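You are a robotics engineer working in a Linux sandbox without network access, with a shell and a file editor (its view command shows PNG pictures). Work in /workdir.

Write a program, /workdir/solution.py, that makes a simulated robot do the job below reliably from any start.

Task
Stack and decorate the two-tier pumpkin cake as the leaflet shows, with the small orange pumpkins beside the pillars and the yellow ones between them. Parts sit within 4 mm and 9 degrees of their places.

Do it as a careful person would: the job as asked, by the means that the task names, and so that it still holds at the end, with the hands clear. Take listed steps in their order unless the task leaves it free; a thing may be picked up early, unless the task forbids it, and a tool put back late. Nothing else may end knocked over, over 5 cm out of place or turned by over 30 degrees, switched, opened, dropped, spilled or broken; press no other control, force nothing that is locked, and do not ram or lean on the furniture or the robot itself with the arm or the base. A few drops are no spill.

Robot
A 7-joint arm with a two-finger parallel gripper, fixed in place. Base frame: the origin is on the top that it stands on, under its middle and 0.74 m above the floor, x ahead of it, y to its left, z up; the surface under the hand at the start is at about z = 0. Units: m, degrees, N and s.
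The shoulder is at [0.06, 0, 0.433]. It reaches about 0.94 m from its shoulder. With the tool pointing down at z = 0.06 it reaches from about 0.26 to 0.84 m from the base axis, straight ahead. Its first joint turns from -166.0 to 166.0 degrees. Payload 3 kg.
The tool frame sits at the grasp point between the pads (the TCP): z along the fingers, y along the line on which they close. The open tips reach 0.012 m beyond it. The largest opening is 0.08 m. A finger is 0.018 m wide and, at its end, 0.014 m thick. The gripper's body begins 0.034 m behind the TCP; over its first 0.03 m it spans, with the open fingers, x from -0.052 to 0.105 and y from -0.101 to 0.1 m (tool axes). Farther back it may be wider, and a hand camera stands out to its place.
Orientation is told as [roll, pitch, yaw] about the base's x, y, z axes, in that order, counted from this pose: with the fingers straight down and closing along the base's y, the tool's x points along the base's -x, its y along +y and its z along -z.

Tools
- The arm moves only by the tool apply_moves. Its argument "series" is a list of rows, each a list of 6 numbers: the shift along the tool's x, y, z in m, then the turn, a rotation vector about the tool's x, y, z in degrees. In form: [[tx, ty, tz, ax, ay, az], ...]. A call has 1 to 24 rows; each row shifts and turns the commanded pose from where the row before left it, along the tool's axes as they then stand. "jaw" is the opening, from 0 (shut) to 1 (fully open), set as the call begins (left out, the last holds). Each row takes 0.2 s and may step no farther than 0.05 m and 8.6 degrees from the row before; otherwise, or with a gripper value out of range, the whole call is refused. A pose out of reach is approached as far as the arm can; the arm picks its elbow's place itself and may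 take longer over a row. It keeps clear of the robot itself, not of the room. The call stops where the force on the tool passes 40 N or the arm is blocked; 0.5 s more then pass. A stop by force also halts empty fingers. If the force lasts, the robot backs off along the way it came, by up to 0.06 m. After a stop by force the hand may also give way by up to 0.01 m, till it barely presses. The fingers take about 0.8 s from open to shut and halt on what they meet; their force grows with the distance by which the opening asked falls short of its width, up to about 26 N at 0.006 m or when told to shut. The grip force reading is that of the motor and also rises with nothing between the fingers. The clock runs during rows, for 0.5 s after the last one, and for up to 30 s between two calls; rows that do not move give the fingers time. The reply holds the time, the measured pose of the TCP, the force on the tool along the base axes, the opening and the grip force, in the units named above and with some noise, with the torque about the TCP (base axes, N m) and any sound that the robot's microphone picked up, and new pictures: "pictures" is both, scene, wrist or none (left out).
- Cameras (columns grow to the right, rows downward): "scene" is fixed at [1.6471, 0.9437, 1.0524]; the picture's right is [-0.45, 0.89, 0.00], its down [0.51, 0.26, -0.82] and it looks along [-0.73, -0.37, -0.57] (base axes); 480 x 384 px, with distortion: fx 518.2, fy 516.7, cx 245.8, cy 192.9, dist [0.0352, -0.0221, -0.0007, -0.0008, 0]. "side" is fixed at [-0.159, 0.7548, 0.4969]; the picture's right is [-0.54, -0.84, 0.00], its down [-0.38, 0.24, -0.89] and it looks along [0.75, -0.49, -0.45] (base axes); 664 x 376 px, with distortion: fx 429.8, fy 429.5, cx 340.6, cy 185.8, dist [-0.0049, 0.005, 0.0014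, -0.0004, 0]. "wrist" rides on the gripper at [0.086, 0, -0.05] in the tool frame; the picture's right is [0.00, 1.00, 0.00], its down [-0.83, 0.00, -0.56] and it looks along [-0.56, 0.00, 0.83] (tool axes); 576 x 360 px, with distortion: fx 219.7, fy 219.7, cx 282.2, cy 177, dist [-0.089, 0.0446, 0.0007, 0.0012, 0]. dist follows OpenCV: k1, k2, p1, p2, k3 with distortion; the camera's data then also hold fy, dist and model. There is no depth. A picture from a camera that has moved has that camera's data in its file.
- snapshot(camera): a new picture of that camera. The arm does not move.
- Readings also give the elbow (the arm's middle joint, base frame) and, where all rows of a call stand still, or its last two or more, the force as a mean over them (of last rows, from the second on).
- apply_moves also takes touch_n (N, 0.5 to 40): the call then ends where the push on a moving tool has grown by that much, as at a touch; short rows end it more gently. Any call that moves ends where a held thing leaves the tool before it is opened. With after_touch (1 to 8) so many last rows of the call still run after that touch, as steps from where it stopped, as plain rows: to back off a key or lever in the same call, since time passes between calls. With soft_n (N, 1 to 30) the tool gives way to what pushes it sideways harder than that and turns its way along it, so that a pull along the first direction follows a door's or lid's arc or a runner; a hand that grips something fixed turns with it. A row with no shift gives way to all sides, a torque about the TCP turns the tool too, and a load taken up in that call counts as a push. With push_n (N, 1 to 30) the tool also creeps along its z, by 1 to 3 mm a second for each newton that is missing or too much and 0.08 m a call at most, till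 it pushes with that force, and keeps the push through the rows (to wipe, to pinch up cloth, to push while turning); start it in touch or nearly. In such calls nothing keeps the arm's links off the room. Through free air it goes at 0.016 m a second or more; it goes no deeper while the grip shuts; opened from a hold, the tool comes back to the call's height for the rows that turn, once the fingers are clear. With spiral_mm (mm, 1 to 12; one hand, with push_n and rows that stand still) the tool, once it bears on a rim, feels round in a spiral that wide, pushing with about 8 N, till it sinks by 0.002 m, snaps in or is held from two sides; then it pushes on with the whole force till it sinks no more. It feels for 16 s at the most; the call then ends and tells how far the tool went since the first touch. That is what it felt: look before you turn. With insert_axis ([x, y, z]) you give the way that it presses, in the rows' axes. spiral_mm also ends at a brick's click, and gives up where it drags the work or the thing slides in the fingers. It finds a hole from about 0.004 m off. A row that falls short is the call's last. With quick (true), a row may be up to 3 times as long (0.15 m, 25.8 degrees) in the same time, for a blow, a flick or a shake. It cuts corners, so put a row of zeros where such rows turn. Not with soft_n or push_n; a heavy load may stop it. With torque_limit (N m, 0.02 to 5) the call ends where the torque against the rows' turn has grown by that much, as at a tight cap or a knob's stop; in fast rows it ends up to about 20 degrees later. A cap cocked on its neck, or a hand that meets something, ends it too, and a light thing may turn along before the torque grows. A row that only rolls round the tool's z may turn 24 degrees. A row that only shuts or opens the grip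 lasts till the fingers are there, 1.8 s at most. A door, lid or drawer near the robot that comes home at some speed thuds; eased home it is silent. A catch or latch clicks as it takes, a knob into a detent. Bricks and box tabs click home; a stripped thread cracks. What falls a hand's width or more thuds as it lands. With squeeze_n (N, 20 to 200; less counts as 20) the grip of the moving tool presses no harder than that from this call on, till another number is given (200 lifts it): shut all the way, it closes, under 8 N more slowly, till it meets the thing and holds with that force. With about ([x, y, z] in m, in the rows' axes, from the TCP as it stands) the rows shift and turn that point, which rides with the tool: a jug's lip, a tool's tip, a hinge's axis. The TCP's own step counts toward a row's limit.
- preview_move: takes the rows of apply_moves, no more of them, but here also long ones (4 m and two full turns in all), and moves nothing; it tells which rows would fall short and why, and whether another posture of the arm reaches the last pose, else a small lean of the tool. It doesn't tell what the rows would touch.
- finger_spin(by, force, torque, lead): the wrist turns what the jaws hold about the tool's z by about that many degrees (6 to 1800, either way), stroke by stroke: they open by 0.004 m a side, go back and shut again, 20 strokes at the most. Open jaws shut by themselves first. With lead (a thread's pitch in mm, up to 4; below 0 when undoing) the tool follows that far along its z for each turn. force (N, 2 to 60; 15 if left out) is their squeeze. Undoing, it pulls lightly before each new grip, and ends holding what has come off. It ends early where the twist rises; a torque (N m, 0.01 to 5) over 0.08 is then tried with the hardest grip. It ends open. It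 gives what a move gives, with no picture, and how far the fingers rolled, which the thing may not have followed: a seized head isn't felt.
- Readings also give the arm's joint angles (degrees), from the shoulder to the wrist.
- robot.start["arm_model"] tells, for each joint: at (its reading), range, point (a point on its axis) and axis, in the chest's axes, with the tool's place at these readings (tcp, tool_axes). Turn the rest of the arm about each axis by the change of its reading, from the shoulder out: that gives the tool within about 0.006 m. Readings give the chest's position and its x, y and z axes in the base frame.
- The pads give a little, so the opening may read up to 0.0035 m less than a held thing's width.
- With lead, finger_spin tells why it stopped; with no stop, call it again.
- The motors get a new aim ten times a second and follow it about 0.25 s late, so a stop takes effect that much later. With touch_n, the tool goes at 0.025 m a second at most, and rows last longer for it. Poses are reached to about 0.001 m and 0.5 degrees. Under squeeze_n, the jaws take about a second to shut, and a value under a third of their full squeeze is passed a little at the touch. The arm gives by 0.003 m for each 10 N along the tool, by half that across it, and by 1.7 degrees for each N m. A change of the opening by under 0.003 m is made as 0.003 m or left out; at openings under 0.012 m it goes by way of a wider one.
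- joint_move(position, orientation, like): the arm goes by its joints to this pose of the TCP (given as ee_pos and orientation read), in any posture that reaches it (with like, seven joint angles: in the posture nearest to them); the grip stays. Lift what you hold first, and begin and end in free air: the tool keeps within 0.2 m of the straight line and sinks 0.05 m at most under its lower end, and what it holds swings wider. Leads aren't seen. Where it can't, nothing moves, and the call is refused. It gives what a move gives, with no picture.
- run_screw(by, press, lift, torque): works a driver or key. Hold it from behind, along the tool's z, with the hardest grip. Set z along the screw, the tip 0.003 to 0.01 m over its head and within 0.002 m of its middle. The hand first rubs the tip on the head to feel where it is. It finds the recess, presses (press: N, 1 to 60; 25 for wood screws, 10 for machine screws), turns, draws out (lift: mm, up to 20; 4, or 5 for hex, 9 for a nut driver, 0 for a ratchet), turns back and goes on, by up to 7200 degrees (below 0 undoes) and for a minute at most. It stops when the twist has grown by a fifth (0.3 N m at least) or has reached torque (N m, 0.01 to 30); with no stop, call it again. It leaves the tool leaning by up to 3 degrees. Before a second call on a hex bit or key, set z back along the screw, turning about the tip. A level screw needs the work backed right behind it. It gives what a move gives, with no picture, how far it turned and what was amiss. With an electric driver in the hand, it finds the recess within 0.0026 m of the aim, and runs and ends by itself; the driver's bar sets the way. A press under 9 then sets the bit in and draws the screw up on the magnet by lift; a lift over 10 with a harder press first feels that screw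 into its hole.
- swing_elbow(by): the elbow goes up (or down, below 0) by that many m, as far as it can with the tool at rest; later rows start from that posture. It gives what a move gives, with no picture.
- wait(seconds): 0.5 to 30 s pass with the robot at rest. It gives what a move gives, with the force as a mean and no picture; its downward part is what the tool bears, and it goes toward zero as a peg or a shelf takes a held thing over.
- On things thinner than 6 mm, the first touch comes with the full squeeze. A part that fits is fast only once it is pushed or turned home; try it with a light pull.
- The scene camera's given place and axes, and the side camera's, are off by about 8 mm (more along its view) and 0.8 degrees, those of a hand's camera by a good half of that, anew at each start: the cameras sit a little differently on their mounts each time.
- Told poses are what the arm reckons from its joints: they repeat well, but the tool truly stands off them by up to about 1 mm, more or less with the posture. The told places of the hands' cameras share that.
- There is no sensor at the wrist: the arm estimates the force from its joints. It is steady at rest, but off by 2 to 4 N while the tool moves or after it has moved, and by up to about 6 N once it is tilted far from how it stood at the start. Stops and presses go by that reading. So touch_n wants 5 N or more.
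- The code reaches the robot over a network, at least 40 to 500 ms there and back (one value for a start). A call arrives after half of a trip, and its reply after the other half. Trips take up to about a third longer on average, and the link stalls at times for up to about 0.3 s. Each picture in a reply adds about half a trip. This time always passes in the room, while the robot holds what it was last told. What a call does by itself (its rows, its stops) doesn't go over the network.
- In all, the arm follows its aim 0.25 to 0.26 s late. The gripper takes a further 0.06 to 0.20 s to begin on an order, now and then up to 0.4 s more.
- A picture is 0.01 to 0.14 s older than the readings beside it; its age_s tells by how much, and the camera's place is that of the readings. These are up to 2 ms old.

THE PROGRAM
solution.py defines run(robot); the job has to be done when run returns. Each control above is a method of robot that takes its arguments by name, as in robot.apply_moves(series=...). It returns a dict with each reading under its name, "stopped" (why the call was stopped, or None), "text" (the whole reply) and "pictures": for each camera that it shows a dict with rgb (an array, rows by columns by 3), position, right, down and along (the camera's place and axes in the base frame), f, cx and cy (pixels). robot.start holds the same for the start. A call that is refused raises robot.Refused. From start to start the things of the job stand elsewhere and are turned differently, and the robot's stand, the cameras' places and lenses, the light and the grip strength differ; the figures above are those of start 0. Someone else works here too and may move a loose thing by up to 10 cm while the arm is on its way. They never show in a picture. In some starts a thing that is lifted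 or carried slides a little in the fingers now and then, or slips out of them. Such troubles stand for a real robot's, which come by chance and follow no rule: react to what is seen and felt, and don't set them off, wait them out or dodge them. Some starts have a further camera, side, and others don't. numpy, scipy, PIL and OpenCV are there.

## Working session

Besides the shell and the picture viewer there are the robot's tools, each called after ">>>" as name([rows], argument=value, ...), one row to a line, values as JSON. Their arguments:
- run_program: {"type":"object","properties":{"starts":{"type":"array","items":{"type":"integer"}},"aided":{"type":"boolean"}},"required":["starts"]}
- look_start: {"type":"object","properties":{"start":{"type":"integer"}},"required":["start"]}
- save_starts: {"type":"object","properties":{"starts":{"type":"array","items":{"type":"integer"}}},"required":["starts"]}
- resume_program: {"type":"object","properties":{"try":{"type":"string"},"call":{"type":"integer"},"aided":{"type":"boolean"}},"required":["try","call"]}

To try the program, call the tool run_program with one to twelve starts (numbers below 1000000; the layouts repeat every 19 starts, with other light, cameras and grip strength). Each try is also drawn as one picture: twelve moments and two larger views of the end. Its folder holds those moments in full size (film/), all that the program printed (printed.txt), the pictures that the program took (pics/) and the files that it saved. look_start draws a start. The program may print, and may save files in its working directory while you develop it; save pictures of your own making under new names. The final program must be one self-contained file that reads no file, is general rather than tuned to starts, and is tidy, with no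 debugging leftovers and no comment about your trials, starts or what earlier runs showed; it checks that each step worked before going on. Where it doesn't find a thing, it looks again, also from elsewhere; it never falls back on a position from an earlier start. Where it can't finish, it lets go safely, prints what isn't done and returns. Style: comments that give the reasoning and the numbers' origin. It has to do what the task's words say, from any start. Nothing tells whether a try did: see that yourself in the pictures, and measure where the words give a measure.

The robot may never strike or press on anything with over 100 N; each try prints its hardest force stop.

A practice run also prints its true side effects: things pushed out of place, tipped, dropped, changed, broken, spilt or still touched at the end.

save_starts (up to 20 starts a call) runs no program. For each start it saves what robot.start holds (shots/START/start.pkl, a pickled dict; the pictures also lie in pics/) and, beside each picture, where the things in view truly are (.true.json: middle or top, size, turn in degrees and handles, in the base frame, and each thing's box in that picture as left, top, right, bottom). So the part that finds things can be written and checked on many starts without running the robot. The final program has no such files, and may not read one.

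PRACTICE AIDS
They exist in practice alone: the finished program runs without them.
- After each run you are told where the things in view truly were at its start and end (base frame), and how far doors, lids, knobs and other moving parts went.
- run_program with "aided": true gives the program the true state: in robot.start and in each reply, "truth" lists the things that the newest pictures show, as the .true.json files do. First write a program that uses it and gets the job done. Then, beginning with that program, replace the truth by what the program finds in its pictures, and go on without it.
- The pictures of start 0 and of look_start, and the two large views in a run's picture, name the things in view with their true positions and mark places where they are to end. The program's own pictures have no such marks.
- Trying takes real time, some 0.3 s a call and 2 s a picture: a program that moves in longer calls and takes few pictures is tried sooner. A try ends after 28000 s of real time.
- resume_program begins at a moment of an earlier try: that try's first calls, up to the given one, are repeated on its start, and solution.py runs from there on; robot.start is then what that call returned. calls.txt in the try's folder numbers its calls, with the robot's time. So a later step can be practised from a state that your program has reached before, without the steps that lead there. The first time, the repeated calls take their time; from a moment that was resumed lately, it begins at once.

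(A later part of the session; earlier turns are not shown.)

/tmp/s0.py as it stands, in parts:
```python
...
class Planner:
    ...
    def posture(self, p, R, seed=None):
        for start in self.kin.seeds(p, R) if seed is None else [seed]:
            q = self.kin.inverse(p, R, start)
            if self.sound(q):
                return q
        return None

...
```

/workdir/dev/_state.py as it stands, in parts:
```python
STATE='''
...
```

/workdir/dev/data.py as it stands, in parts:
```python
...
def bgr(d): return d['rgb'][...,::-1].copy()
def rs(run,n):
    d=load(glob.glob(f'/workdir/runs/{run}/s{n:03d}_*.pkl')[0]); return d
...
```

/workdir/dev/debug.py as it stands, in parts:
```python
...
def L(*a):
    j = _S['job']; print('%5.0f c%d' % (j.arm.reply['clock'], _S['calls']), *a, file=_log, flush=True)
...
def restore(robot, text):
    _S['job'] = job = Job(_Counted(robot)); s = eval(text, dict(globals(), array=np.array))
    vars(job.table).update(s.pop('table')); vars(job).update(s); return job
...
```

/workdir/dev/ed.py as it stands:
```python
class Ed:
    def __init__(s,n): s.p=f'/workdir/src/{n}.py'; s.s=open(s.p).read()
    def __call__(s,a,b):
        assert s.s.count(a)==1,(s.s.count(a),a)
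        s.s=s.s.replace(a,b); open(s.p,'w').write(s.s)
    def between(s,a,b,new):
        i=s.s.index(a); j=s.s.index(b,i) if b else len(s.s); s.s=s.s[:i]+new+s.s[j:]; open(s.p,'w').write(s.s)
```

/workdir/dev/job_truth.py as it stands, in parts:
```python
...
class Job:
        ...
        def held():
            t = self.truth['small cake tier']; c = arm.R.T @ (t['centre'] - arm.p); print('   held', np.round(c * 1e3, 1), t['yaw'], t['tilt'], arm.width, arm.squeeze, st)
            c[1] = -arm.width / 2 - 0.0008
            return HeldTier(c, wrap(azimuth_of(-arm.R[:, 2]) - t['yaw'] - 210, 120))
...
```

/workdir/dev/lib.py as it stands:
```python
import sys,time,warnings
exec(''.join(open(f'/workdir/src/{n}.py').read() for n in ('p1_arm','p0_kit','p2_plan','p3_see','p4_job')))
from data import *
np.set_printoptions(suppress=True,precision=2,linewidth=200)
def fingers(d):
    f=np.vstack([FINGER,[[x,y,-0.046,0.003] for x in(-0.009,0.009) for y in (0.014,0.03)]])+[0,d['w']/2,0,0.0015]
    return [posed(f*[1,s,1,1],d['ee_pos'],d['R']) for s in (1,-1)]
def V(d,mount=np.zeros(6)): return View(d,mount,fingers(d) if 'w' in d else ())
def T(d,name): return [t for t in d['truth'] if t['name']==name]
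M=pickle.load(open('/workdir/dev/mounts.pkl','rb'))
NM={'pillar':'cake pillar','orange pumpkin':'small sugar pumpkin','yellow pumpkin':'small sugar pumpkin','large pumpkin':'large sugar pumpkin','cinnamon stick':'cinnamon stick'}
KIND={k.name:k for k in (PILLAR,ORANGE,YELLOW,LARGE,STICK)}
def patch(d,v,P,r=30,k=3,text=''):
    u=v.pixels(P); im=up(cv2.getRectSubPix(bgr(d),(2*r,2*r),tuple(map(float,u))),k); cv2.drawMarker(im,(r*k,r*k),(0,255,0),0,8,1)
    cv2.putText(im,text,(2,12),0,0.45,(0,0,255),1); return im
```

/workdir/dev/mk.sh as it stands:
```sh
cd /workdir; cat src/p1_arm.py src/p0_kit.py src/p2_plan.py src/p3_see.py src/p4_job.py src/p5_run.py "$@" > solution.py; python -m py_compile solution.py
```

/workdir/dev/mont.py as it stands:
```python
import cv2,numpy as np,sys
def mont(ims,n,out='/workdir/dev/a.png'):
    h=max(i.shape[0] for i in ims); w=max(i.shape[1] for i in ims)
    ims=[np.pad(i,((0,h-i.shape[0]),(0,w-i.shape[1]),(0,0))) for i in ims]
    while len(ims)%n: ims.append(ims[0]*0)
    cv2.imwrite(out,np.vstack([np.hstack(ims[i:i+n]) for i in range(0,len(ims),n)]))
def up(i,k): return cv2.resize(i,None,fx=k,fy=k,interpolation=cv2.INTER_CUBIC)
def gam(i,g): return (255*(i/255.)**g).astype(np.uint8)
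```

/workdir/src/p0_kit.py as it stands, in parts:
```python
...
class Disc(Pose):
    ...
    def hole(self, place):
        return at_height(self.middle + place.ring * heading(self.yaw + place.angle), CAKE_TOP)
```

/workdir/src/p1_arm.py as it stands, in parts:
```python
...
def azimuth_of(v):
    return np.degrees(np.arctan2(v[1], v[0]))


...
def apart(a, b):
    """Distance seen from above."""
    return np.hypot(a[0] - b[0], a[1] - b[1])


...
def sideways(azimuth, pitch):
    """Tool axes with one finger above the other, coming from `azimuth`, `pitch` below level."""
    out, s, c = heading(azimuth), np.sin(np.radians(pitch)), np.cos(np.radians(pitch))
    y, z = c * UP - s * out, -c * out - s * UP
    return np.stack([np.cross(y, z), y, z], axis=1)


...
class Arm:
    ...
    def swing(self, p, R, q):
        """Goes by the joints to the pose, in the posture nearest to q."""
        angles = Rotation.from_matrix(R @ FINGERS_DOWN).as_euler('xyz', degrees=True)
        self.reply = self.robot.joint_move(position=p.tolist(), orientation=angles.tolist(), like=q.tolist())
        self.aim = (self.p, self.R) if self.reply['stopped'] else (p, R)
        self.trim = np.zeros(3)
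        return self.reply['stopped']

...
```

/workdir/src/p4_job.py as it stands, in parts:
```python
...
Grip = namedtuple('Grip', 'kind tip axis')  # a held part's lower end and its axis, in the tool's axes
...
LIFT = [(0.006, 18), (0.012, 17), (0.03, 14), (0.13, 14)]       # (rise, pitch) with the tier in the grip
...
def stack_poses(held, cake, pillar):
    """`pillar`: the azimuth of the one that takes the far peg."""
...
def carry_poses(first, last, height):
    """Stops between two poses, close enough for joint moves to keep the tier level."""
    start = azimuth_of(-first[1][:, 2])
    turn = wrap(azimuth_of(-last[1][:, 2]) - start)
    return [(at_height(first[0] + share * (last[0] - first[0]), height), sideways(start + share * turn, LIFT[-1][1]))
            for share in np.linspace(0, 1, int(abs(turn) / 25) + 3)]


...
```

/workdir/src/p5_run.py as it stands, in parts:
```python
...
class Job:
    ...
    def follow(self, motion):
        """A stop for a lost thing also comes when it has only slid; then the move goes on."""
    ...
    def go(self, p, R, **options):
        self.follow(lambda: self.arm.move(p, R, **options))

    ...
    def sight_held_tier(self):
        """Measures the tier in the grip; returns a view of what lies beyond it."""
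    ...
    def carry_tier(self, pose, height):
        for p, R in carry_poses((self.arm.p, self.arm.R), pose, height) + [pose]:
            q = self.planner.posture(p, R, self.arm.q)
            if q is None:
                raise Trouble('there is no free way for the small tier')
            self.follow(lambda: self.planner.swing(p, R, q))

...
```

```bash
cd /workdir/runs; awk '$1>=276 && $1<=320' 171_start25/all.txt | cut -c1-150; ls 171_start25/s04*; grep come_over 171_start25/log.txt | cut -c1-130; grep come_over 171_start14/log.txt | cut -c1-130; cat ../dev/data.py | head -40
```

```text
276 apply 2  457.7 [0.7232, 0.2136, 0.083] [60.8, 0.0, -56.9] [1.1, 0.6, -2.2] 0.0801 0.0 
277 apply 3  459.0 [0.727, 0.2164, 0.0846] [62.4, 0.0, -56.8] [0.5, 0.8, -4.6] 0.0801 0.1 
278 apply 6  461.0 [0.7252, 0.2149, 0.0938] [68.0, 0.0, -56.9] [1.0, 0.4, -5.6] 0.0801 0.0 
279 apply 3  462.3 [0.7255, 0.2153, 0.0956] [70.3, 0.1, -56.9] [1.1, 0.2, -5.8] 0.0801 0.0 
280 apply 3 jaw 0.0474 464.1 [0.7259, 0.2156, 0.0963] [70.4, 0.1, -56.9] [2.1, 1.2, -4.5] 0.0483 3.0 
281 wait 0  466.3 [0.7259, 0.2155, 0.0963] [70.4, 0.1, -56.9] [2.2, 1.3, -4.5] 0.0483 2.6 
282 apply 1  467.2 [0.7259, 0.2155, 0.0962] [70.4, 0.1, -56.9] [2.2, 1.4, -4.5] 0.0483 2.7 
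283 apply 1  468.2 [0.7259, 0.2155, 0.0963] [70.4, 0.1, -56.9] [2.3, 1.3, -4.5] 0.0483 2.2 
284 apply 1  469.1 [0.7259, 0.2155, 0.0962] [70.4, 0.1, -56.9] [2.2, 1.4, -4.6] 0.0483 2.2 
285 apply 1  470.1 [0.7259, 0.2155, 0.0962] [70.4, 0.1, -56.9] [2.2, 1.4, -4.6] 0.0483 2.3 
286 apply 1  471.0 [0.7259, 0.2155, 0.0962] [70.4, 0.1, -56.9] [2.2, 1.3, -4.5] 0.0483 2.4 
287 apply 1  471.9 [0.7259, 0.2155, 0.0962] [70.4, 0.1, -56.9] [2.2, 1.4, -4.6] 0.0483 2.8 
288 apply 3  473.3 [0.7262, 0.216, 0.1021] [71.6, 0.1, -56.9] [1.7, 1.1, -7.4] 0.0486 3.9 
289 apply 1  474.2 [0.7262, 0.2161, 0.1019] [71.6, 0.1, -56.9] [1.7, 1.1, -7.4] 0.0486 3.5 
290 apply 2  475.6 [0.7261, 0.2152, 0.1082] [72.8, 0.1, -57.0] [1.1, 0.0, -8.9] 0.0486 3.1 
291 apply 1  476.6 [0.7259, 0.2153, 0.1083] [72.7, 0.1, -57.0] [1.2, 0.0, -8.9] 0.0486 3.6 
292 apply 7  478.9 [0.726, 0.2153, 0.1264] [75.8, 0.2, -57.0] [-0.5, -1.6, -7.9] 0.0486 3.5 
293 apply 1  479.9 [0.7261, 0.2153, 0.1264] [75.8, 0.2, -57.0] [-0.6, -1.6, -7.8] 0.0486 3.6 
294 apply 10  482.9 [0.7261, 0.2149, 0.2266] [75.8, 0.2, -57.0] [0.3, 0.5, -8.3] 0.0486 2.8 
295 apply 1  483.8 [0.7262, 0.215, 0.2267] [75.8, 0.2, -57.0] [0.0, 0.2, -7.9] 0.0486 3.3 
296 joint 0  485.1 [0.726, 0.2151, 0.2396] [75.8, 0.1, -57.0] [1.2, 0.4, -7.6] 0.0486 3.2 
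297 joint 0  486.6 [0.6864, 0.2201, 0.2403] [76.3, 0.1, -37.5] [2.0, 0.4, -6.4] 0.0486 3.2 
298 joint 0  488.1 [0.6464, 0.2251, 0.2397] [76.0, -0.4, -18.1] [2.1, -2.1, -6.2] 0.0486 3.7 
299 joint 0  489.5 [0.607, 0.2286, 0.2397] [76.2, -0.1, 1.5] [-0.1, 1.6, -4.1] 0.0493 4.7 
300 joint 0  490.9 [0.5668, 0.2341, 0.24] [75.9, -0.3, 20.7] [-2.9, 1.7, -5.8] 0.049 4.6 
301 joint 0  492.1 [0.5269, 0.2388, 0.2399] [75.8, 0.1, 40.2] [-1.6, -0.1, -4.0] 0.049 3.9 
302 joint 0  493.4 [0.4875, 0.2436, 0.2399] [75.8, -0.3, 59.9] [-1.0, 1.0, -2.5] 0.0493 4.3 
303 joint 0  494.4 [0.4869, 0.2435, 0.2415] [70.6, 0.1, 59.8] [-2.2, 1.2, -3.4] 0.0493 5.0 
304 apply 1  495.4 [0.4868, 0.2438, 0.242] [70.4, 0.1, 59.8] [-2.1, 1.1, -3.2] 0.0493 4.4 
305 apply 5  496.8 [0.4835, 0.2452, 0.2263] [70.6, 0.1, 59.8] [-0.6, 0.3, 0.8] 0.0473 0.1 stopped in row 3: the held thing left th
306 apply 3  498.1 [0.4801, 0.2477, 0.2136] [70.6, 0.1, 59.8] [-1.5, -0.7, 0.9] 0.0469 0.1 
307 apply 1  499.1 [0.4798, 0.246, 0.2125] [70.6, 0.1, 59.8] [-1.5, 0.6, 1.9] 0.0469 0.0 
308 apply 1  500.0 [0.4796, 0.2472, 0.213] [70.6, 0.1, 59.8] [-3.5, 1.4, 1.9] 0.0469 0.1 
309 apply 4  501.6 [0.4809, 0.2458, 0.2063] [70.6, 0.1, 59.8] [-3.1, 0.0, -0.3] 0.0469 0.1 
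310 apply 4  503.1 [0.4829, 0.2453, 0.2009] [70.6, 0.1, 59.8] [-3.7, 1.0, 0.6] 0.0469 0.0 
311 apply 3 jaw 0.0800 504.8 [0.4829, 0.2453, 0.2009] [70.6, 0.1, 59.8] [-3.7, 1.0, 0.7] 0.0801 0.0 
312 apply 8  507.2 [0.4819, 0.2459, 0.1781] [66.7, 0.1, 59.8] [-1.5, -0.5, 0.9] 0.0801 0.0 
313 apply 3  508.5 [0.48, 0.2469, 0.169] [62.8, -0.2, 59.9] [-1.7, -0.2, 0.2] 0.0801 0.1 
314 apply 3  509.9 [0.4791, 0.2473, 0.1612] [59.7, 0.0, 59.8] [-1.4, -1.0, -0.6] 0.0801 0.1 
315 apply 3  511.2 [0.4789, 0.2476, 0.155] [57.0, -0.1, 59.8] [-1.3, -0.9, 1.1] 0.0801 0.0 
316 apply 8  513.5 [0.4984, 0.2367, 0.157] [63.1, 0.0, 60.0] [-1.9, -0.4, 0.3] 0.0801 0.0 
317 apply 10  516.3 [0.5224, 0.2221, 0.1598] [67.8, 0.1, 59.8] [-2.5, -0.2, -1.2] 0.0801 0.2 
318 apply 4  517.8 [0.5529, 0.2041, 0.1728] [67.8, 0.2, 59.8] [-2.6, 0.2, 0.4] 0.0801 0.0 
319 apply 1  518.8 [0.5527, 0.2044, 0.1727] [67.8, 0.1, 59.8] [-2.5, 0.3, 0.5] 0.0801 0.1 
320 apply 4  520.5 [0.5791, 0.1893, 0.2361] [67.7, 0.1, 59.8] [-1.9, 0.7, 1.9] 0.0801 0.1 
171_start25/s040_sightheldtier.pkl
171_start25/s041_sightheldtier.pkl
171_start25/s042_sightheldtier.pkl
171_start25/s043_sightheldtier.pkl
171_start25/s044_sightheldtier.pkl
171_start25/s045_seattier.pkl
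171_start25/s046_overview.pkl
171_start25/s047_locatecake.pkl
171_start25/s048_lookatboards.pkl
171_start25/s049_locatecake.pkl
   51 c24 come_over (array([-0.5,  1.3,  0.2]), 0) slid [ 0.2 -1.  -0.1] [ 0.6 -0.  -0.2]
   91 c49 come_over (array([-1. ,  0.1,  1. ]), 0) slid [ 1.1 -0.5 -0.5] [ 0.3  0.1 -0.1]
  131 c72 come_over (array([0.6, 0.9, 0.3]), 0) slid [ 0.9 -1.1 -0.2] [-1.5  0.3  0.4]
  170 c96 come_over (array([-0.1,  0.7,  1.1]), 0) slid [-0.4 -0.1 -1.2] [1.  0.2 0.3]
  207 c121 come_over (array([0.3, 1. , 0.5]), 0) slid [ 0.8 -1.1  0. ] [0.7 0.3 0.2]
  247 c148 come_over (array([ 0.1, -0.3,  0.2]), 0) slid [ 0.7  1.  -0.4] [ 0.2 -0.1  0.1]
  287 c173 come_over (array([0.2, 1.1, 0.1]), 0) slid [ 0.5 -0.7 -0.9] [1.  0.2 0.3]
  325 c198 come_over (array([0.3, 0.4, 1.1]), 0) slid [ 0.8 -0.1 -0.8] [0.8 0.1 0.2]
  373 c229 come_over (array([-1.2, -0.3,  1.4]), 1) slid [0.3 0.7 2.2] [ 1.2 -0.   0.3]
   52 c24 come_over (array([ 1.3,  0.4, -0.5]), 0) slid [ 1.5  0.  -1.3] [-1.9  0.2  0.5]
   87 c49 come_over (array([-0.3,  1.1,  0.7]), 0) slid [ 1.  -0.1 -1. ] [-0.3 -0.1  0.1]
  124 c74 come_over (array([ 0.6,  0.2, -1.8]), 0) slid [ 1.  -0.1  1.2] [ 0.1 -0.2 -0. ]
  163 c101 come_over (array([-0.6, -1.1, -0.1]), 0) slid [-0.3  0.7 -0.1] [ 0.6 -0.3  0.2]
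  202 c128 come_over (array([0. , 0.6, 0.5]), 0) slid [-0.9 -0.6 -1.5] [1.1 0.2 0.3]
  236 c154 come_over (array([-0.3,  0.8,  0.7]), 0) slid [-0.6 -0.3  0.1] [ 1.2 -0.2  0.3]
  272 c181 come_over (array([-0.1, -0.3,  1.3]), 1) slid [-0.6  0.8 -2.2] [ 2.1 -0.9  0.6]
  317 c212 come_over (array([-1.1,  0.9,  0.3]), 2) slid [ 0.4  0.3 -0.8] [ 1.2 -2.2  0.4]
  350 c237 come_over (array([0. , 0.8, 1.2]), 0) slid [-0.5 -0.5 -1.1] [ 1.1 -0.1  0.3]
  527 c348 come_over (array([-0.3, -0.8,  1. ]), 1) slid [ 0.3 -0.4 -1.1] [0.7 0.4 0.3]
  564 c376 come_over (array([ 3.4,  0.1, -0.3]), 7) slid [-4.5 -0.4 -4.1] [ 5.  -0.2  8.8]
import pickle,glob,cv2,numpy as np
from mont import *
def files(s,tag='*'): return sorted(glob.glob(f'/workdir/runs/06[56]_start{s}/s???_{tag}.pkl'))
def load(f):
    d=pickle.load(open(f,'rb')); d['rgb']=cv2.imdecode(d['png'],1); return d
def shots(s,tag='*'): return [load(f) for f in files(s,tag)]
def start(s): return pickle.load(open(f'/workdir/shots/{s}/start.pkl','rb'))
def bgr(d): return d['rgb'][...,::-1].copy()
def rs(run,n):
    d=load(glob.glob(f'/workdir/runs/{run}/s{n:03d}_*.pkl')[0]); return d
def show(items,n=3,k=1):
    ims=[]
    for run,i in items:
        d=rs(run,i); im=up(bgr(d),k) if k!=1 else bgr(d); cv2.putText(im,f"{run} {i} {d['tag']}",(2,14),0,0.5,(0,0,255),1); ims.append(im)
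    mont(ims,n)
```

```bash
cd /workdir; cat src/p1_arm.py | sed -n 1,209p | grep -v '^$' | sed -n 60,190p; ls runs/171_start25/state* | tr '\n' ' '; cat dev/mkr.sh
```

```text
            R = R @ turns[i]
            shift = points[i] - R @ self.points[i]
        return R @ self.tcp + shift, R @ self.tool, points, axes
    def inverse(self, p, R, seed):
        """Damped least squares; the spare joint keeps the elbow up and the joints off their ends."""
        q = np.array(seed, float)
        for i in range(60):
            place, tool, points, axes = self.forward(q)
            error = np.r_[p - place, 0.3 * Rotation.from_matrix(R @ tool.T).as_rotvec()]
            if i > 14 and np.linalg.norm(error) < 2e-4:
                return q
            jacobian = np.vstack([np.cross(axes, place - points).T, 0.3 * axes.T])
            inverse = jacobian.T @ np.linalg.inv(jacobian @ jacobian.T + 1e-4 * np.eye(6))
            wish = 0.5 * (np.exp((self.low - q) / 8) - np.exp((q - self.high) / 8))
            wish[2] -= 0.8 * np.radians(q[2])
            change = inverse @ error + (i < 14) * (wish - inverse @ (jacobian @ wish))
            change *= min(1.0, 0.3 / (np.abs(change).max() + 1e-9))
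            q = np.clip(q + np.degrees(change), self.low + 1, self.high - 1)
        return None
    def seeds(self, p, R):
        """First guesses: the arm turned toward the point, the wrist straight or bent either way."""
        toward = azimuth_of(p - self.points[0])
        if abs(R[2, 1]) > 0.7:
            left = np.sign(wrap(azimuth_of(R[:, 2]) - toward))
            return [np.array([toward - 10 * left, 50, 0, 100, 90 * left, 60, -90 + 35 * left])]
        roll = (toward - azimuth_of(R[:, 1]) + 90 + 225) % 360 - 225
        return [np.array([toward, 20, 0, 125, 0, 45, roll])]
    def margin(self, q):
        return min((q - self.low).min(), (self.high - q).min())
class Arm:
    """The robot's calls, with poses in the base frame."""
    def __init__(self, robot):
        self.robot, self.reply = robot, robot.start
        self.aim = self.p, self.R       # the commanded pose, from which the rows count
        self.trim = np.zeros(3)         # what has to be added to an aim for the tool to get there
    p = property(lambda self: np.array(self.reply['ee_pos']))
    R = property(lambda self: turned('xyz', self.reply['orientation']) @ FINGERS_DOWN)
    q = property(lambda self: np.array(self.reply['joint angles']))
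    force = property(lambda self: np.array(self.reply['contact_force']))
    width = property(lambda self: self.reply['grip_width'])
    squeeze = property(lambda self: self.reply['grip_force'])
    def _rows(self, p, R, step, turn):
        p0, R0 = self.aim
        spin = Rotation.from_matrix(R0.T @ R).as_rotvec()
        count = max(1, int(np.ceil(max(np.linalg.norm(p - p0) / step,
                                       np.degrees(np.linalg.norm(spin)) / turn))))
        frames = [R0 @ Rotation.from_rotvec(spin * i / count).as_matrix() for i in range(count)]
        return [np.r_[frame.T @ (p - p0) / count, np.degrees(spin) / count].tolist() for frame in frames]
    def move(self, p, R, step=0.02, turn=6.0, rest=0, **options):
        """Goes straight to the pose, `step` per 0.2 s; returns why it was stopped, or None."""
        rows = self._rows(p + self.trim, R, step, turn) + [[0.0] * 6] * rest
        for first in range(0, len(rows), 24):
            self.reply = self.robot.apply_moves(series=rows[first:first + 24], **options)
            if self.reply['stopped']:
                self.aim, self.trim = (self.p, self.R), np.zeros(3)
                return self.reply['stopped']
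        self.aim = p + self.trim, R
        return None
    def align(self, p, R, point=np.zeros(3)):
        """Goes to the pose and takes out what `point` (tool axes) is still off by, if over 0.4 mm."""
        stopped = self.move(p, R, step=0.006)
        for _ in range(2):
            error = p + R @ point - (self.p + self.R @ point)
            if stopped or np.linalg.norm(error) < 0.0004:
                break
            self.trim = self.trim + np.clip(error, -0.005, 0.005)
            stopped = self.move(p, R)
        return stopped
    def swing(self, p, R, q):
        """Goes by the joints to the pose, in the posture nearest to q."""
        angles = Rotation.from_matrix(R @ FINGERS_DOWN).as_euler('xyz', degrees=True)
        self.reply = self.robot.joint_move(position=p.tolist(), orientation=angles.tolist(), like=q.tolist())
        self.aim = (self.p, self.R) if self.reply['stopped'] else (p, R)
        self.trim = np.zeros(3)
        return self.reply['stopped']
    def stay(self, rows=1, **options):
        self.reply = self.robot.apply_moves(series=[[0.0] * 6] * rows, **options)
        if self.reply['stopped']:
            self.aim, self.trim = (self.p, self.R), np.zeros(3)
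    def jaws(self, opening, **options):
        self.stay(3, jaw=float(np.clip(opening / FULL_OPENING, 0, 1)), **options)
    def order_rounded_down(self, opening):
        """The order near `opening` that the jaws, coming from fully open, overshoot the most.
        They stop on a grid of whole mm whose zero wanders from grip to grip; halving finds the
        order that is only just rounded down. The jaws must be in free air, and end open.
        """
        def reached(order):
            self.jaws(order)
            width = self.width
            self.jaws(FULL_OPENING)
            return width
        low, high, width = opening, opening + 0.001, reached(opening)
        for _ in range(4):
            middle = (low + high) / 2
            low, high = (low, middle) if reached(middle) > width + 0.0005 else (middle, high)
        return low - 0.00003
    def wait(self, seconds):
        self.reply = self.robot.wait(seconds=seconds)
    def picture(self):
        """A still row first: a picture is up to 0.14 s older than the pose that comes with it."""
        self.stay(pictures='wrist')
        return self.reply['pictures']['wrist']
runs/171_start25/state000_survey.txt runs/171_start25/state014_add_part.txt runs/171_start25/state022_set_in.txt runs/171_start25/state037_add_part.txt runs/171_start25/state045_set_in.txt runs/171_start25/state062_add_part.txt runs/171_start25/state070_set_in.txt runs/171_start25/state085_add_part.txt runs/171_start25/state094_set_in.txt runs/171_start25/state111_add_part.txt runs/171_start25/state119_set_in.txt runs/171_start25/state136_add_part.txt runs/171_start25/state144_set_in.txt runs/171_start25/state161_add_part.txt runs/171_start25/state171_set_in.txt runs/171_start25/state188_add_part.txt runs/171_start25/state196_set_in.txt runs/171_start25/state213_add_part.txt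 runs/171_start25/state221_set_in.txt runs/171_start25/state242_stack_tier.txt runs/171_start25/state244_take_tier.txt runs/171_start25/state288_sight_held_tier.txt runs/171_start25/state290_sight_held_tier.txt runs/171_start25/state292_sight_held_tier.txt runs/171_start25/state294_sight_held_tier.txt runs/171_start25/state303_sight_held_tier.txt runs/171_start25/state320_survey.txt runs/171_start25/state326_stack_tier.txt runs/171_start25/state328_take_tier.txt runs/171_start25/state335_survey.txt runs/171_start25/state343_stack_tier.txt runs/171_start25/state345_take_tier.txt runs/171_start25/state352_survey.txt runs/171_start25/state360_stack_tier.txt runs/171_start25/state362_take_tier.txt # mkr.sh statefile script
cd /workdir; (echo "STATE='''"; cat $1; echo "'''.strip()") > dev/_state.py; sh dev/mk.sh dev/debug.py dev/_state.py $2
```

```bash
cd /workdir; cat > dev/e.py <<'E'
PITCH = 14
def run(robot):
    job = restore(robot, STATE); arm = job.arm; table = job.table
    job.sight_held_tier()
    LIFT[-1] = (0.13, PITCH)
    az = azimuth_of(-arm.R[:, 2])
    if PITCH != 14: job.go(arm.p, sideways(az, PITCH), turn=1.5)
    pose = min((stack_poses(job.held, table.cake, table.cake.yaw + a)[0] for a in (0, 120, 240)), key=lambda s: apart(s[0], np.array([0.4869, 0.2435, 0])))
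    job.carry_tier(pose, 0.24)
    job.sight_held_tier()
E
sh dev/mkr.sh runs/171_start25/state294_sight_held_tier.txt dev/e.py
```

```text
(no output)
```

>>> resume_program(try="171_start25", call=295, aided=true)

```text
start 25: the program ran to its end; ended at 497 s after 10 calls; force stops 0; side effects: cake upper is still touched; picture: runs/172_start25/film.png
truly, at the start (base frame, m): cake pillar middle [0.676, 0.378, 0.07], turned -177.0 degrees; cake pillar middle [0.741, 0.381, 0.07], turned -177.0 degrees; cake pillar middle [0.805, 0.385, 0.07], turned -177.0 degrees; small sugar pumpkin middle [0.255, 0.394, 0.036], turned -174.0 degrees; small sugar pumpkin middle [0.19, 0.387, 0.036], turned -174.0 degrees; small sugar pumpkin middle [0.197, 0.322, 0.036], turned -174.0 degrees; small sugar pumpkin middle [0.262, 0.33, 0.036], turned -174.0 degrees; small sugar pumpkin middle [0.126, 0.38, 0.036], turned -174.0 degrees; small sugar pumpkin middle [0.133, 0.315, 0.036], turned -174.0 degrees; small cake tier middle [0.749, 0.232, 0.073], turned -177.0 degrees; large sugar pumpkin middle [0.248, 0.232, 0.041], turned -174.0 degrees; cinnamon stick middle [0.163, 0.223, 0.032], turned -174.0 degrees; decoration board middle [0.203, 0.278, 0.017], turned -174.0 degrees; large cake tier middle [0.465, 0.255, 0.039], turned 180.0 degrees
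truly, at the end (base frame, m): cake pillar middle [0.504, 0.278, 0.07], turned -112.0 degrees; cake pillar middle [0.426, 0.277, 0.07], turned -110.0 degrees; cake pillar middle [0.465, 0.21, 0.07], turned -103.0 degrees; small sugar pumpkin middle [0.536, 0.296, 0.08], turned 102.0 degrees; small sugar pumpkin middle [0.465, 0.336, 0.08], turned -164.0 degrees; small sugar pumpkin middle [0.465, 0.174, 0.08], turned -9.0 degrees; small sugar pumpkin middle [0.395, 0.214, 0.08], turned 172.0 degrees; small sugar pumpkin middle [0.395, 0.296, 0.08], turned -142.0 degrees; small sugar pumpkin middle [0.536, 0.215, 0.08], turned 55.0 degrees; small cake tier middle [0.454, 0.262, 0.217], turned -62.0 degrees; large sugar pumpkin middle [0.248, 0.232, 0.041], turned -174.0 degrees; cinnamon stick middle [0.163, 0.223, 0.032], turned -174.0 degrees; large cake tier middle [0.465, 0.255, 0.039], turned -180.0 degrees; cake leaflet middle [0.462, -0.028, 0.133], turned 179.0 degrees; tier board middle [0.747, 0.267, 0.026], turned -177.0 degrees; decoration board middle [0.203, 0.278, 0.017], turned -174.0 degrees
```

```bash
cd /workdir/runs; d=$(ls -d 1[7-9]* | tail -1); cut -c1-170 $d/log.txt; cut -c1-120 $d/all.txt
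```

```text
  485 c1 sight_held_tier [  0.4 -27.5  39. ] [-0.2 57.3  1.1] 60 0.0486 3.9 ([0.756, 0.235, 0.211], -177.0, 15) [ 20.  35.  -5. 113. 156.  47. -74.]
  497 c10 sight_held_tier [ -0.5 -31.9  41. ] [-0.4 56.8  7.4] 60 0.049 3.7 ([0.454, 0.262, 0.217], -62.0, 27) [ 12.  38.   1. 102.  40. 100. -64.]
1 apply 1  484.9 [0.7261, 0.2152, 0.2265] [75.8, 0.2, -57.0] [-0.1, 0.2, -8.0] 0.0486 3.9 
2 joint 0  486.2 [0.7259, 0.2147, 0.2397] [75.8, 0.1, -57.0] [1.0, -0.1, -7.8] 0.0486 3.5 
3 joint 0  487.8 [0.6861, 0.2195, 0.2405] [76.0, -0.2, -37.7] [2.3, -0.5, -7.8] 0.0486 3.8 
4 joint 0  489.3 [0.6467, 0.224, 0.2404] [76.0, 0.0, -18.2] [0.9, 0.8, -6.5] 0.0486 3.3 
5 joint 0  490.7 [0.6064, 0.2293, 0.2402] [75.9, -0.2, 1.4] [-2.9, 2.2, -7.4] 0.0493 4.9 
6 joint 0  492.0 [0.5673, 0.2339, 0.2399] [76.0, 0.2, 20.9] [-1.2, 0.8, -4.4] 0.049 3.8 
7 joint 0  493.3 [0.5272, 0.2388, 0.2394] [75.8, 0.1, 40.5] [-1.2, 2.0, -2.5] 0.049 3.9 
8 joint 0  494.6 [0.4873, 0.2432, 0.2401] [75.9, -0.1, 59.8] [-3.9, 0.6, -3.2] 0.049 3.9 
9 joint 0  495.6 [0.4871, 0.2429, 0.2415] [70.5, 0.0, 59.8] [-2.3, -0.5, -2.8] 0.049 4.1 
10 apply 1  496.6 [0.4871, 0.2429, 0.2415] [70.6, 0.0, 59.8] [-2.3, -0.5, -2.8] 0.049 3.7 
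```

```bash
cd /workdir; cat > dev/e.py <<'E'
def run(robot):
    job = restore(robot, STATE); arm = job.arm; table = job.table
    job.sight_held_tier()
    pose = min((stack_poses(job.held, table.cake, table.cake.yaw + a)[0] for a in (0, 120, 240)), key=lambda s: apart(s[0], np.array([0.4869, 0.2435, 0])))
    for p, R in carry_poses((arm.p, arm.R), pose, 0.24):
        job.go(p, R, step=0.006, turn=2.0); L(np.round(arm.q))
    job.sight_held_tier()
E
sh dev/mkr.sh runs/171_start25/state294_sight_held_tier.txt dev/e.py
```

```text
(no output)
```

>>> resume_program(try="171_start25", call=295, aided=true)

```text
start 25: the program ran to its end; ended at 504 s after 9 calls; force stops 0; side effects: cake upper is still touched; picture: runs/173_start25/film.png
truly, at the start (base frame, m): cake pillar middle [0.676, 0.378, 0.07], turned -177.0 degrees; cake pillar middle [0.741, 0.381, 0.07], turned -177.0 degrees; cake pillar middle [0.805, 0.385, 0.07], turned -177.0 degrees; small sugar pumpkin middle [0.255, 0.394, 0.036], turned -174.0 degrees; small sugar pumpkin middle [0.19, 0.387, 0.036], turned -174.0 degrees; small sugar pumpkin middle [0.197, 0.322, 0.036], turned -174.0 degrees; small sugar pumpkin middle [0.262, 0.33, 0.036], turned -174.0 degrees; small sugar pumpkin middle [0.126, 0.38, 0.036], turned -174.0 degrees; small sugar pumpkin middle [0.133, 0.315, 0.036], turned -174.0 degrees; small cake tier middle [0.749, 0.232, 0.073], turned -177.0 degrees; large sugar pumpkin middle [0.248, 0.232, 0.041], turned -174.0 degrees; cinnamon stick middle [0.163, 0.223, 0.032], turned -174.0 degrees; decoration board middle [0.203, 0.278, 0.017], turned -174.0 degrees; large cake tier middle [0.465, 0.255, 0.039], turned 180.0 degrees
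truly, at the end (base frame, m): cake pillar middle [0.504, 0.278, 0.07], turned -112.0 degrees; cake pillar middle [0.426, 0.277, 0.07], turned -110.0 degrees; cake pillar middle [0.465, 0.21, 0.07], turned -103.0 degrees; small sugar pumpkin middle [0.536, 0.296, 0.08], turned 102.0 degrees; small sugar pumpkin middle [0.465, 0.336, 0.08], turned -164.0 degrees; small sugar pumpkin middle [0.465, 0.174, 0.08], turned -9.0 degrees; small sugar pumpkin middle [0.395, 0.214, 0.08], turned 172.0 degrees; small sugar pumpkin middle [0.395, 0.296, 0.08], turned -142.0 degrees; small sugar pumpkin middle [0.536, 0.215, 0.08], turned 55.0 degrees; small cake tier middle [0.456, 0.262, 0.223], turned -60.0 degrees; large sugar pumpkin middle [0.248, 0.232, 0.041], turned -174.0 degrees; cinnamon stick middle [0.163, 0.223, 0.032], turned -174.0 degrees; large cake tier middle [0.465, 0.255, 0.039], turned -180.0 degrees; cake leaflet middle [0.462, -0.028, 0.133], turned 179.0 degrees; tier board middle [0.747, 0.267, 0.026], turned -177.0 degrees; decoration board middle [0.203, 0.278, 0.017], turned -174.0 degrees
```

```bash
cd /workdir/runs; d=$(ls -d 1[7-9]* | tail -1); cut -c1-170 $d/log.txt; cut -c1-120 $d/all.txt
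```

```text
  485 c1 sight_held_tier [  0.3 -27.5  39.2] [-0.2 57.3  1.1] 60 0.0486 3.2 ([0.756, 0.235, 0.211], -177.0, 15) [ 20.  35.  -5. 113. 156.  47. -74.]
  486 c2 [ 20.  34.  -5. 114. 156.  46. -74.]
  489 c3 [ 16.  31.  -5. 119. 130.  57. -65.]
  492 c4 [ 14.  32.  -7. 120. 108.  68. -61.]
  495 c5 [ 12.  34.  -8. 116.  88.  80. -59.]
  497 c6 [ 12.  36.  -8. 111.  72.  90. -60.]
  500 c7 [ 14.  39.  -7. 105.  58.  99. -62.]
  503 c8 [ 17.  42.  -6.  99.  45. 108. -66.]
  504 c9 sight_held_tier [ -1.  -27.7  38.5] [-0.2 57.3  1.1] 60 0.0486 3.3 ([0.456, 0.262, 0.223], -60.0, 15) [ 17.  42.  -6.  99.  45. 108. -66.]
1 apply 1  484.9 [0.7261, 0.2152, 0.2265] [75.8, 0.2, -57.0] [-0.1, 0.2, -7.9] 0.0486 3.2 
2 apply 3  486.5 [0.726, 0.2152, 0.2394] [76.1, -0.3, -57.0] [2.4, -0.8, -8.6] 0.0486 3.8 
3 apply 10  489.2 [0.6862, 0.2199, 0.2398] [76.0, -0.4, -37.2] [1.5, 0.2, -7.7] 0.0486 3.4 
4 apply 10  492.0 [0.6465, 0.2241, 0.2394] [76.1, -0.5, -17.9] [0.7, 0.6, -5.7] 0.0486 3.8 
5 apply 10  494.7 [0.607, 0.2288, 0.2394] [75.6, -0.2, 1.8] [-0.8, 1.9, -5.4] 0.0486 2.9 
6 apply 10  497.4 [0.5671, 0.234, 0.2386] [75.8, -0.3, 21.0] [-0.4, 1.4, -4.0] 0.0486 3.1 
7 apply 10  500.2 [0.5266, 0.238, 0.2385] [75.7, -0.2, 40.3] [-3.3, 1.0, -3.1] 0.0486 3.8 
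8 apply 10  502.9 [0.4873, 0.2434, 0.239] [75.9, -0.1, 60.2] [-4.3, 0.2, -1.5] 0.0486 3.4 
9 apply 1  503.9 [0.4874, 0.2432, 0.2388] [75.9, -0.1, 60.2] [-4.8, -0.3, -2.9] 0.0486 3.3 
```

```bash
cd /workdir/dev; python - <<'E'
from ed import Ed
e=Ed('p5_run')
e("""    def carry_tier(self, pose, height):
        for p, R in""","""    def carry_tier(self, pose, height):
        \"\"\"In slow rows, as joint moves jolt it loose; those only bring a straying elbow back, the tool at rest.\"\"\"
        for p, R in""")
e("""            self.follow(lambda: self.planner.swing(p, R, q))

    def seat""","""            self.go(p, R, step=0.005, turn=1.7)
            if np.abs(q - self.arm.q).max() > 10:
                self.follow(lambda: self.planner.swing(p, R, q))

    def seat""")
e("""        if fit:
            self.held = Grip(kind, arm.R.T @ (fit[0] - arm.p), arm.R.T @ fit[1])
""","""        if fit:
            # The lean is measured to 2.5 degrees only, and a pillar that is set by that much binds in its hole.
            turned_in_grip = (arm.R @ axis) @ fit[1] < np.cos(np.radians(4))
            self.held = Grip(kind, arm.R.T @ (fit[0] - arm.p), arm.R.T @ fit[1] if turned_in_grip else axis)
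""")
e("""            if planned.axis @ self.held.axis < np.cos(np.radians(4)):
""","""            if self.held.axis is not planned.axis:
""")
e("""        if over[2] - arm.p[2] < depth - 0.006:
""","""        if over[2] - arm.p[2] < depth / 2:      # deeper than that it is guided, and slips on when let go
""")
E
cd ..; sed -i 's/> 10:$/> 10:/' src/p5_run.py; cat > dev/e.py <<'E'
def run(robot):
    job = restore(robot, STATE); arm = job.arm; table = job.table
    job.sight_held_tier()
    pose = min((stack_poses(job.held, table.cake, table.cake.yaw + a)[0] for a in (0, 120, 240)), key=lambda s: apart(s[0], np.array([0.4869, 0.2435, 0])))
    for p, R in carry_poses((arm.p, arm.R), pose, 0.24):
        job.go(p, R, step=0.005, turn=1.7); q0 = arm.q; q = job.planner.posture(p, R, arm.q)
        job.planner.swing(p, R, q); L(np.round(q0), np.round(arm.q), arm.width)
    job.sight_held_tier()
E
sh dev/mkr.sh runs/171_start25/state294_sight_held_tier.txt dev/e.py
```

```text
(no output)
```

>>> resume_program(try="171_start25", call=295, aided=true)

```text
start 25: the program ran to its end; ended at 513 s after 16 calls; force stops 0; side effects: cake upper is still touched; picture: runs/174_start25/film.png
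truly, at the start (base frame, m): cake pillar middle [0.676, 0.378, 0.07], turned -177.0 degrees; cake pillar middle [0.741, 0.381, 0.07], turned -177.0 degrees; cake pillar middle [0.805, 0.385, 0.07], turned -177.0 degrees; small sugar pumpkin middle [0.255, 0.394, 0.036], turned -174.0 degrees; small sugar pumpkin middle [0.19, 0.387, 0.036], turned -174.0 degrees; small sugar pumpkin middle [0.197, 0.322, 0.036], turned -174.0 degrees; small sugar pumpkin middle [0.262, 0.33, 0.036], turned -174.0 degrees; small sugar pumpkin middle [0.126, 0.38, 0.036], turned -174.0 degrees; small sugar pumpkin middle [0.133, 0.315, 0.036], turned -174.0 degrees; small cake tier middle [0.749, 0.232, 0.073], turned -177.0 degrees; large sugar pumpkin middle [0.248, 0.232, 0.041], turned -174.0 degrees; cinnamon stick middle [0.163, 0.223, 0.032], turned -174.0 degrees; decoration board middle [0.203, 0.278, 0.017], turned -174.0 degrees; large cake tier middle [0.465, 0.255, 0.039], turned 180.0 degrees
truly, at the end (base frame, m): cake pillar middle [0.504, 0.278, 0.07], turned -112.0 degrees; cake pillar middle [0.426, 0.277, 0.07], turned -110.0 degrees; cake pillar middle [0.465, 0.21, 0.07], turned -103.0 degrees; small sugar pumpkin middle [0.536, 0.296, 0.08], turned 102.0 degrees; small sugar pumpkin middle [0.465, 0.336, 0.08], turned -164.0 degrees; small sugar pumpkin middle [0.465, 0.174, 0.08], turned -9.0 degrees; small sugar pumpkin middle [0.395, 0.214, 0.08], turned 172.0 degrees; small sugar pumpkin middle [0.395, 0.296, 0.08], turned -142.0 degrees; small sugar pumpkin middle [0.536, 0.215, 0.08], turned 55.0 degrees; small cake tier middle [0.454, 0.263, 0.222], turned -60.0 degrees; large sugar pumpkin middle [0.248, 0.232, 0.041], turned -174.0 degrees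; cinnamon stick middle [0.163, 0.223, 0.032], turned -174.0 degrees; large cake tier middle [0.465, 0.255, 0.039], turned -180.0 degrees; cake leaflet middle [0.462, -0.028, 0.133], turned 179.0 degrees; tier board middle [0.747, 0.267, 0.026], turned -177.0 degrees; decoration board middle [0.203, 0.278, 0.017], turned -174.0 degrees
```

```bash
cd /workdir/runs; d=$(ls -d 1[7-9]* | tail -1); cut -c1-170 $d/log.txt; grep -A12 "pick cinn" 171_start14/log.txt | cut -c1-150; ls 171_start14/s*sight*part* | tail -3
```

```text
  485 c1 sight_held_tier [  0.3 -27.5  39.2] [-0.2 57.3  1.1] 60 0.0486 3.2 ([0.756, 0.235, 0.211], -177.0, 15) [ 20.  35.  -5. 113. 156.  47. -74.]
  488 c3 [ 20.  34.  -5. 114. 156.  46. -74.] [ 14.  34.   1. 114. 155.  45. -76.] 0.0486
  492 c5 [ 11.  31.   1. 119. 129.  55. -67.] [ 11.  31.   1. 119. 129.  55. -67.] 0.0486
  496 c7 [  8.  31.  -1. 120. 106.  66. -61.] [  8.  31.  -1. 120. 106.  66. -61.] 0.0486
  500 c9 [  7.  33.  -2. 116.  87.  77. -59.] [  6.  33.  -1. 116.  86.  76. -58.] 0.0486
  504 c11 [  6.  36.  -1. 111.  70.  87. -58.] [  6.  36.  -1. 111.  70.  87. -58.] 0.0486
  508 c13 [  7.  39.  -0. 105.  55.  97. -60.] [  7.  39.  -0. 105.  55.  97. -60.] 0.0486
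  512 c15 [ 10.  42.   2. 100.  42. 105. -64.] [ 10.  42.   2. 100.  42. 105. -64.] 0.0486
  513 c16 sight_held_tier [ -0.5 -29.1  39.6] [-0.3 57.2  3.5] 60 0.0486 4.0 ([0.454, 0.263, 0.222], -60.0, 17) [ 10.  42.   2. 100.  42. 105. -64.]
  559 c372 pick cinnamon stick 0.0055 [ 78.  35.   2. 136. -10.  64.  -0.]
  564 c376 come_over (array([ 3.4,  0.1, -0.3]), 7) slid [-4.5 -0.4 -4.1] [ 5.  -0.2  8.8]
  582 c391 set_in [-0.3 -1.3] [0.201, 0.241] 0
  582 c391 END cpu 43
171_start14/s048_sightheldpart.pkl
171_start14/s051_sightheldpart.pkl
171_start14/s052_sightheldpart.pkl
```

```bash
cd /workdir/dev; python - <<'E'
from lib import *
ims=[]
for n in (50,51,52):
    d=rs('171_start14',n); t=T(d,'cinnamon stick'); print(d['tag'],t and (t[0]['tilt'],d['R'].T@(t[0]['centre']-d['ee_pos'])*1e3), d['held'] and (d['held'][1]*1e3,d['held'][2]))
    ims.append(up(bgr(d)[150:330,190:380],2))
mont(ims,3)
E
grep -n "def fit_part" -A48 ../src/p3_see.py
```

```text
pick (0, array([-7.61,  1.58, 69.51])) None
sightheldpart (2, array([-6.14, -0.63,  8.31])) (array([-23.76,  -0.  ,  20.63]), array([ 0.82,  0.  , -0.57]))
sightheldpart (7, array([-6.68, -0.43,  7.91])) (array([-26.87,  -0.52,  16.37]), array([ 0.91, -0.01, -0.42]))
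298:def fit_part(view, kind, guesses, side, pivot, spreads):
299-    """A part in any pose and before any ground, by its outlines; returns its lower end and its axis, or None.
300-
301-    `guesses`: (lower end, axis), about two pixels apart, the likeliest first. It may be off each by
302-    `spreads`: across, toward `side`, along its axis, and turned (rad) about the first two at `pivot`.
303-    """
304-    ranked = []
305-    for tip, axis in guesses:
306-        across_it = unit(np.cross(side, axis))
307-        frame = np.array([across_it, np.cross(axis, across_it), axis])
308-        edges = part_edges(view, kind, tip, frame)
309-        if edges:
310-            falls = np.nan_to_num(steepness(view, None, view.pixels(edges[0]), edges[1], 1.0)[1]).max(axis=1)
311-            ranked.append((np.tanh(falls / 2).mean(), tip, frame, *edges))
312-    best, least = None, 0.6
313-    for _, tip, frame, points, normals in ranked[:1] + sorted(ranked[1:], key=lambda entry: -entry[0])[:3]:
314-        centre = tip + pivot * frame[2]
315-
316-        def moved(points, x):
317-            return centre + x[:3] @ frame + Rotation.from_rotvec(x[3:] @ frame[:2]).apply(points - centre)
318-
319-        x, share = fit_edges(view, None, lambda x: (view.pixels(moved(points, x)), normals), spreads, 3.0)
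320-        if share > least:
321-            end, ahead = moved(np.array([tip, tip + frame[2]]), x)
322-            best, least = (end, ahead - end), share + 0.03
323-    return best
324-
325-
326-def on_blue(view, poses):
327-    """The poses that have a blue board around them."""
328-    return poses[match(view, [Term('blue', circle(0.03, BOARD_TOP, 8))], poses) > 0.3]
329-
330-
331-CAKE_PATTERN = [Term('pale', np.vstack([circle(r, CAKE_TOP) for r in (0.06, 0.095)]), circle(0.122, CAKE_TOP, 24)),
332-                Term('vivid', circle(0.115, 0.004, 24), None, 0.3)]     # the gold board shows on the near side
333-TIER_PATTERN = [Term('pale', circle(0.03, PEDESTAL_TOP + TIER_HEIGHT, 8)),
334-                Term('pale', circle(0.061, PEDESTAL_TOP + PLATE_THICKNESS, 16), circle(0.08, PEDESTAL_TOP, 16), 0.7),
335-                Term('blue', circle(0.09, 0.03, 16), None, 0.6)]
336-
337-
338-def cake_marks(filled):
339-    """The dark round marks of the large tier: (place, height, radius) of empty holes and pillar mouths."""
340-    return [(p, PILLAR_TOP, PILLAR_MOUTH) if p in filled else (p, CAKE_TOP, PILLAR_HOLE if p.kind is PILLAR else PICK_HOLE)
341-            for p in PLACES if p.kind is PILLAR or p not in filled]
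342-
343-
344-def sight_marks(view, cake, filled, reach=0.004):
345-    """Where the picture shows those marks: {place: point}."""
346-    points = {place: find_hole(view, at_height(cake.hole(place), z), radius, reach) for place, z, radius in cake_marks(filled)}
```

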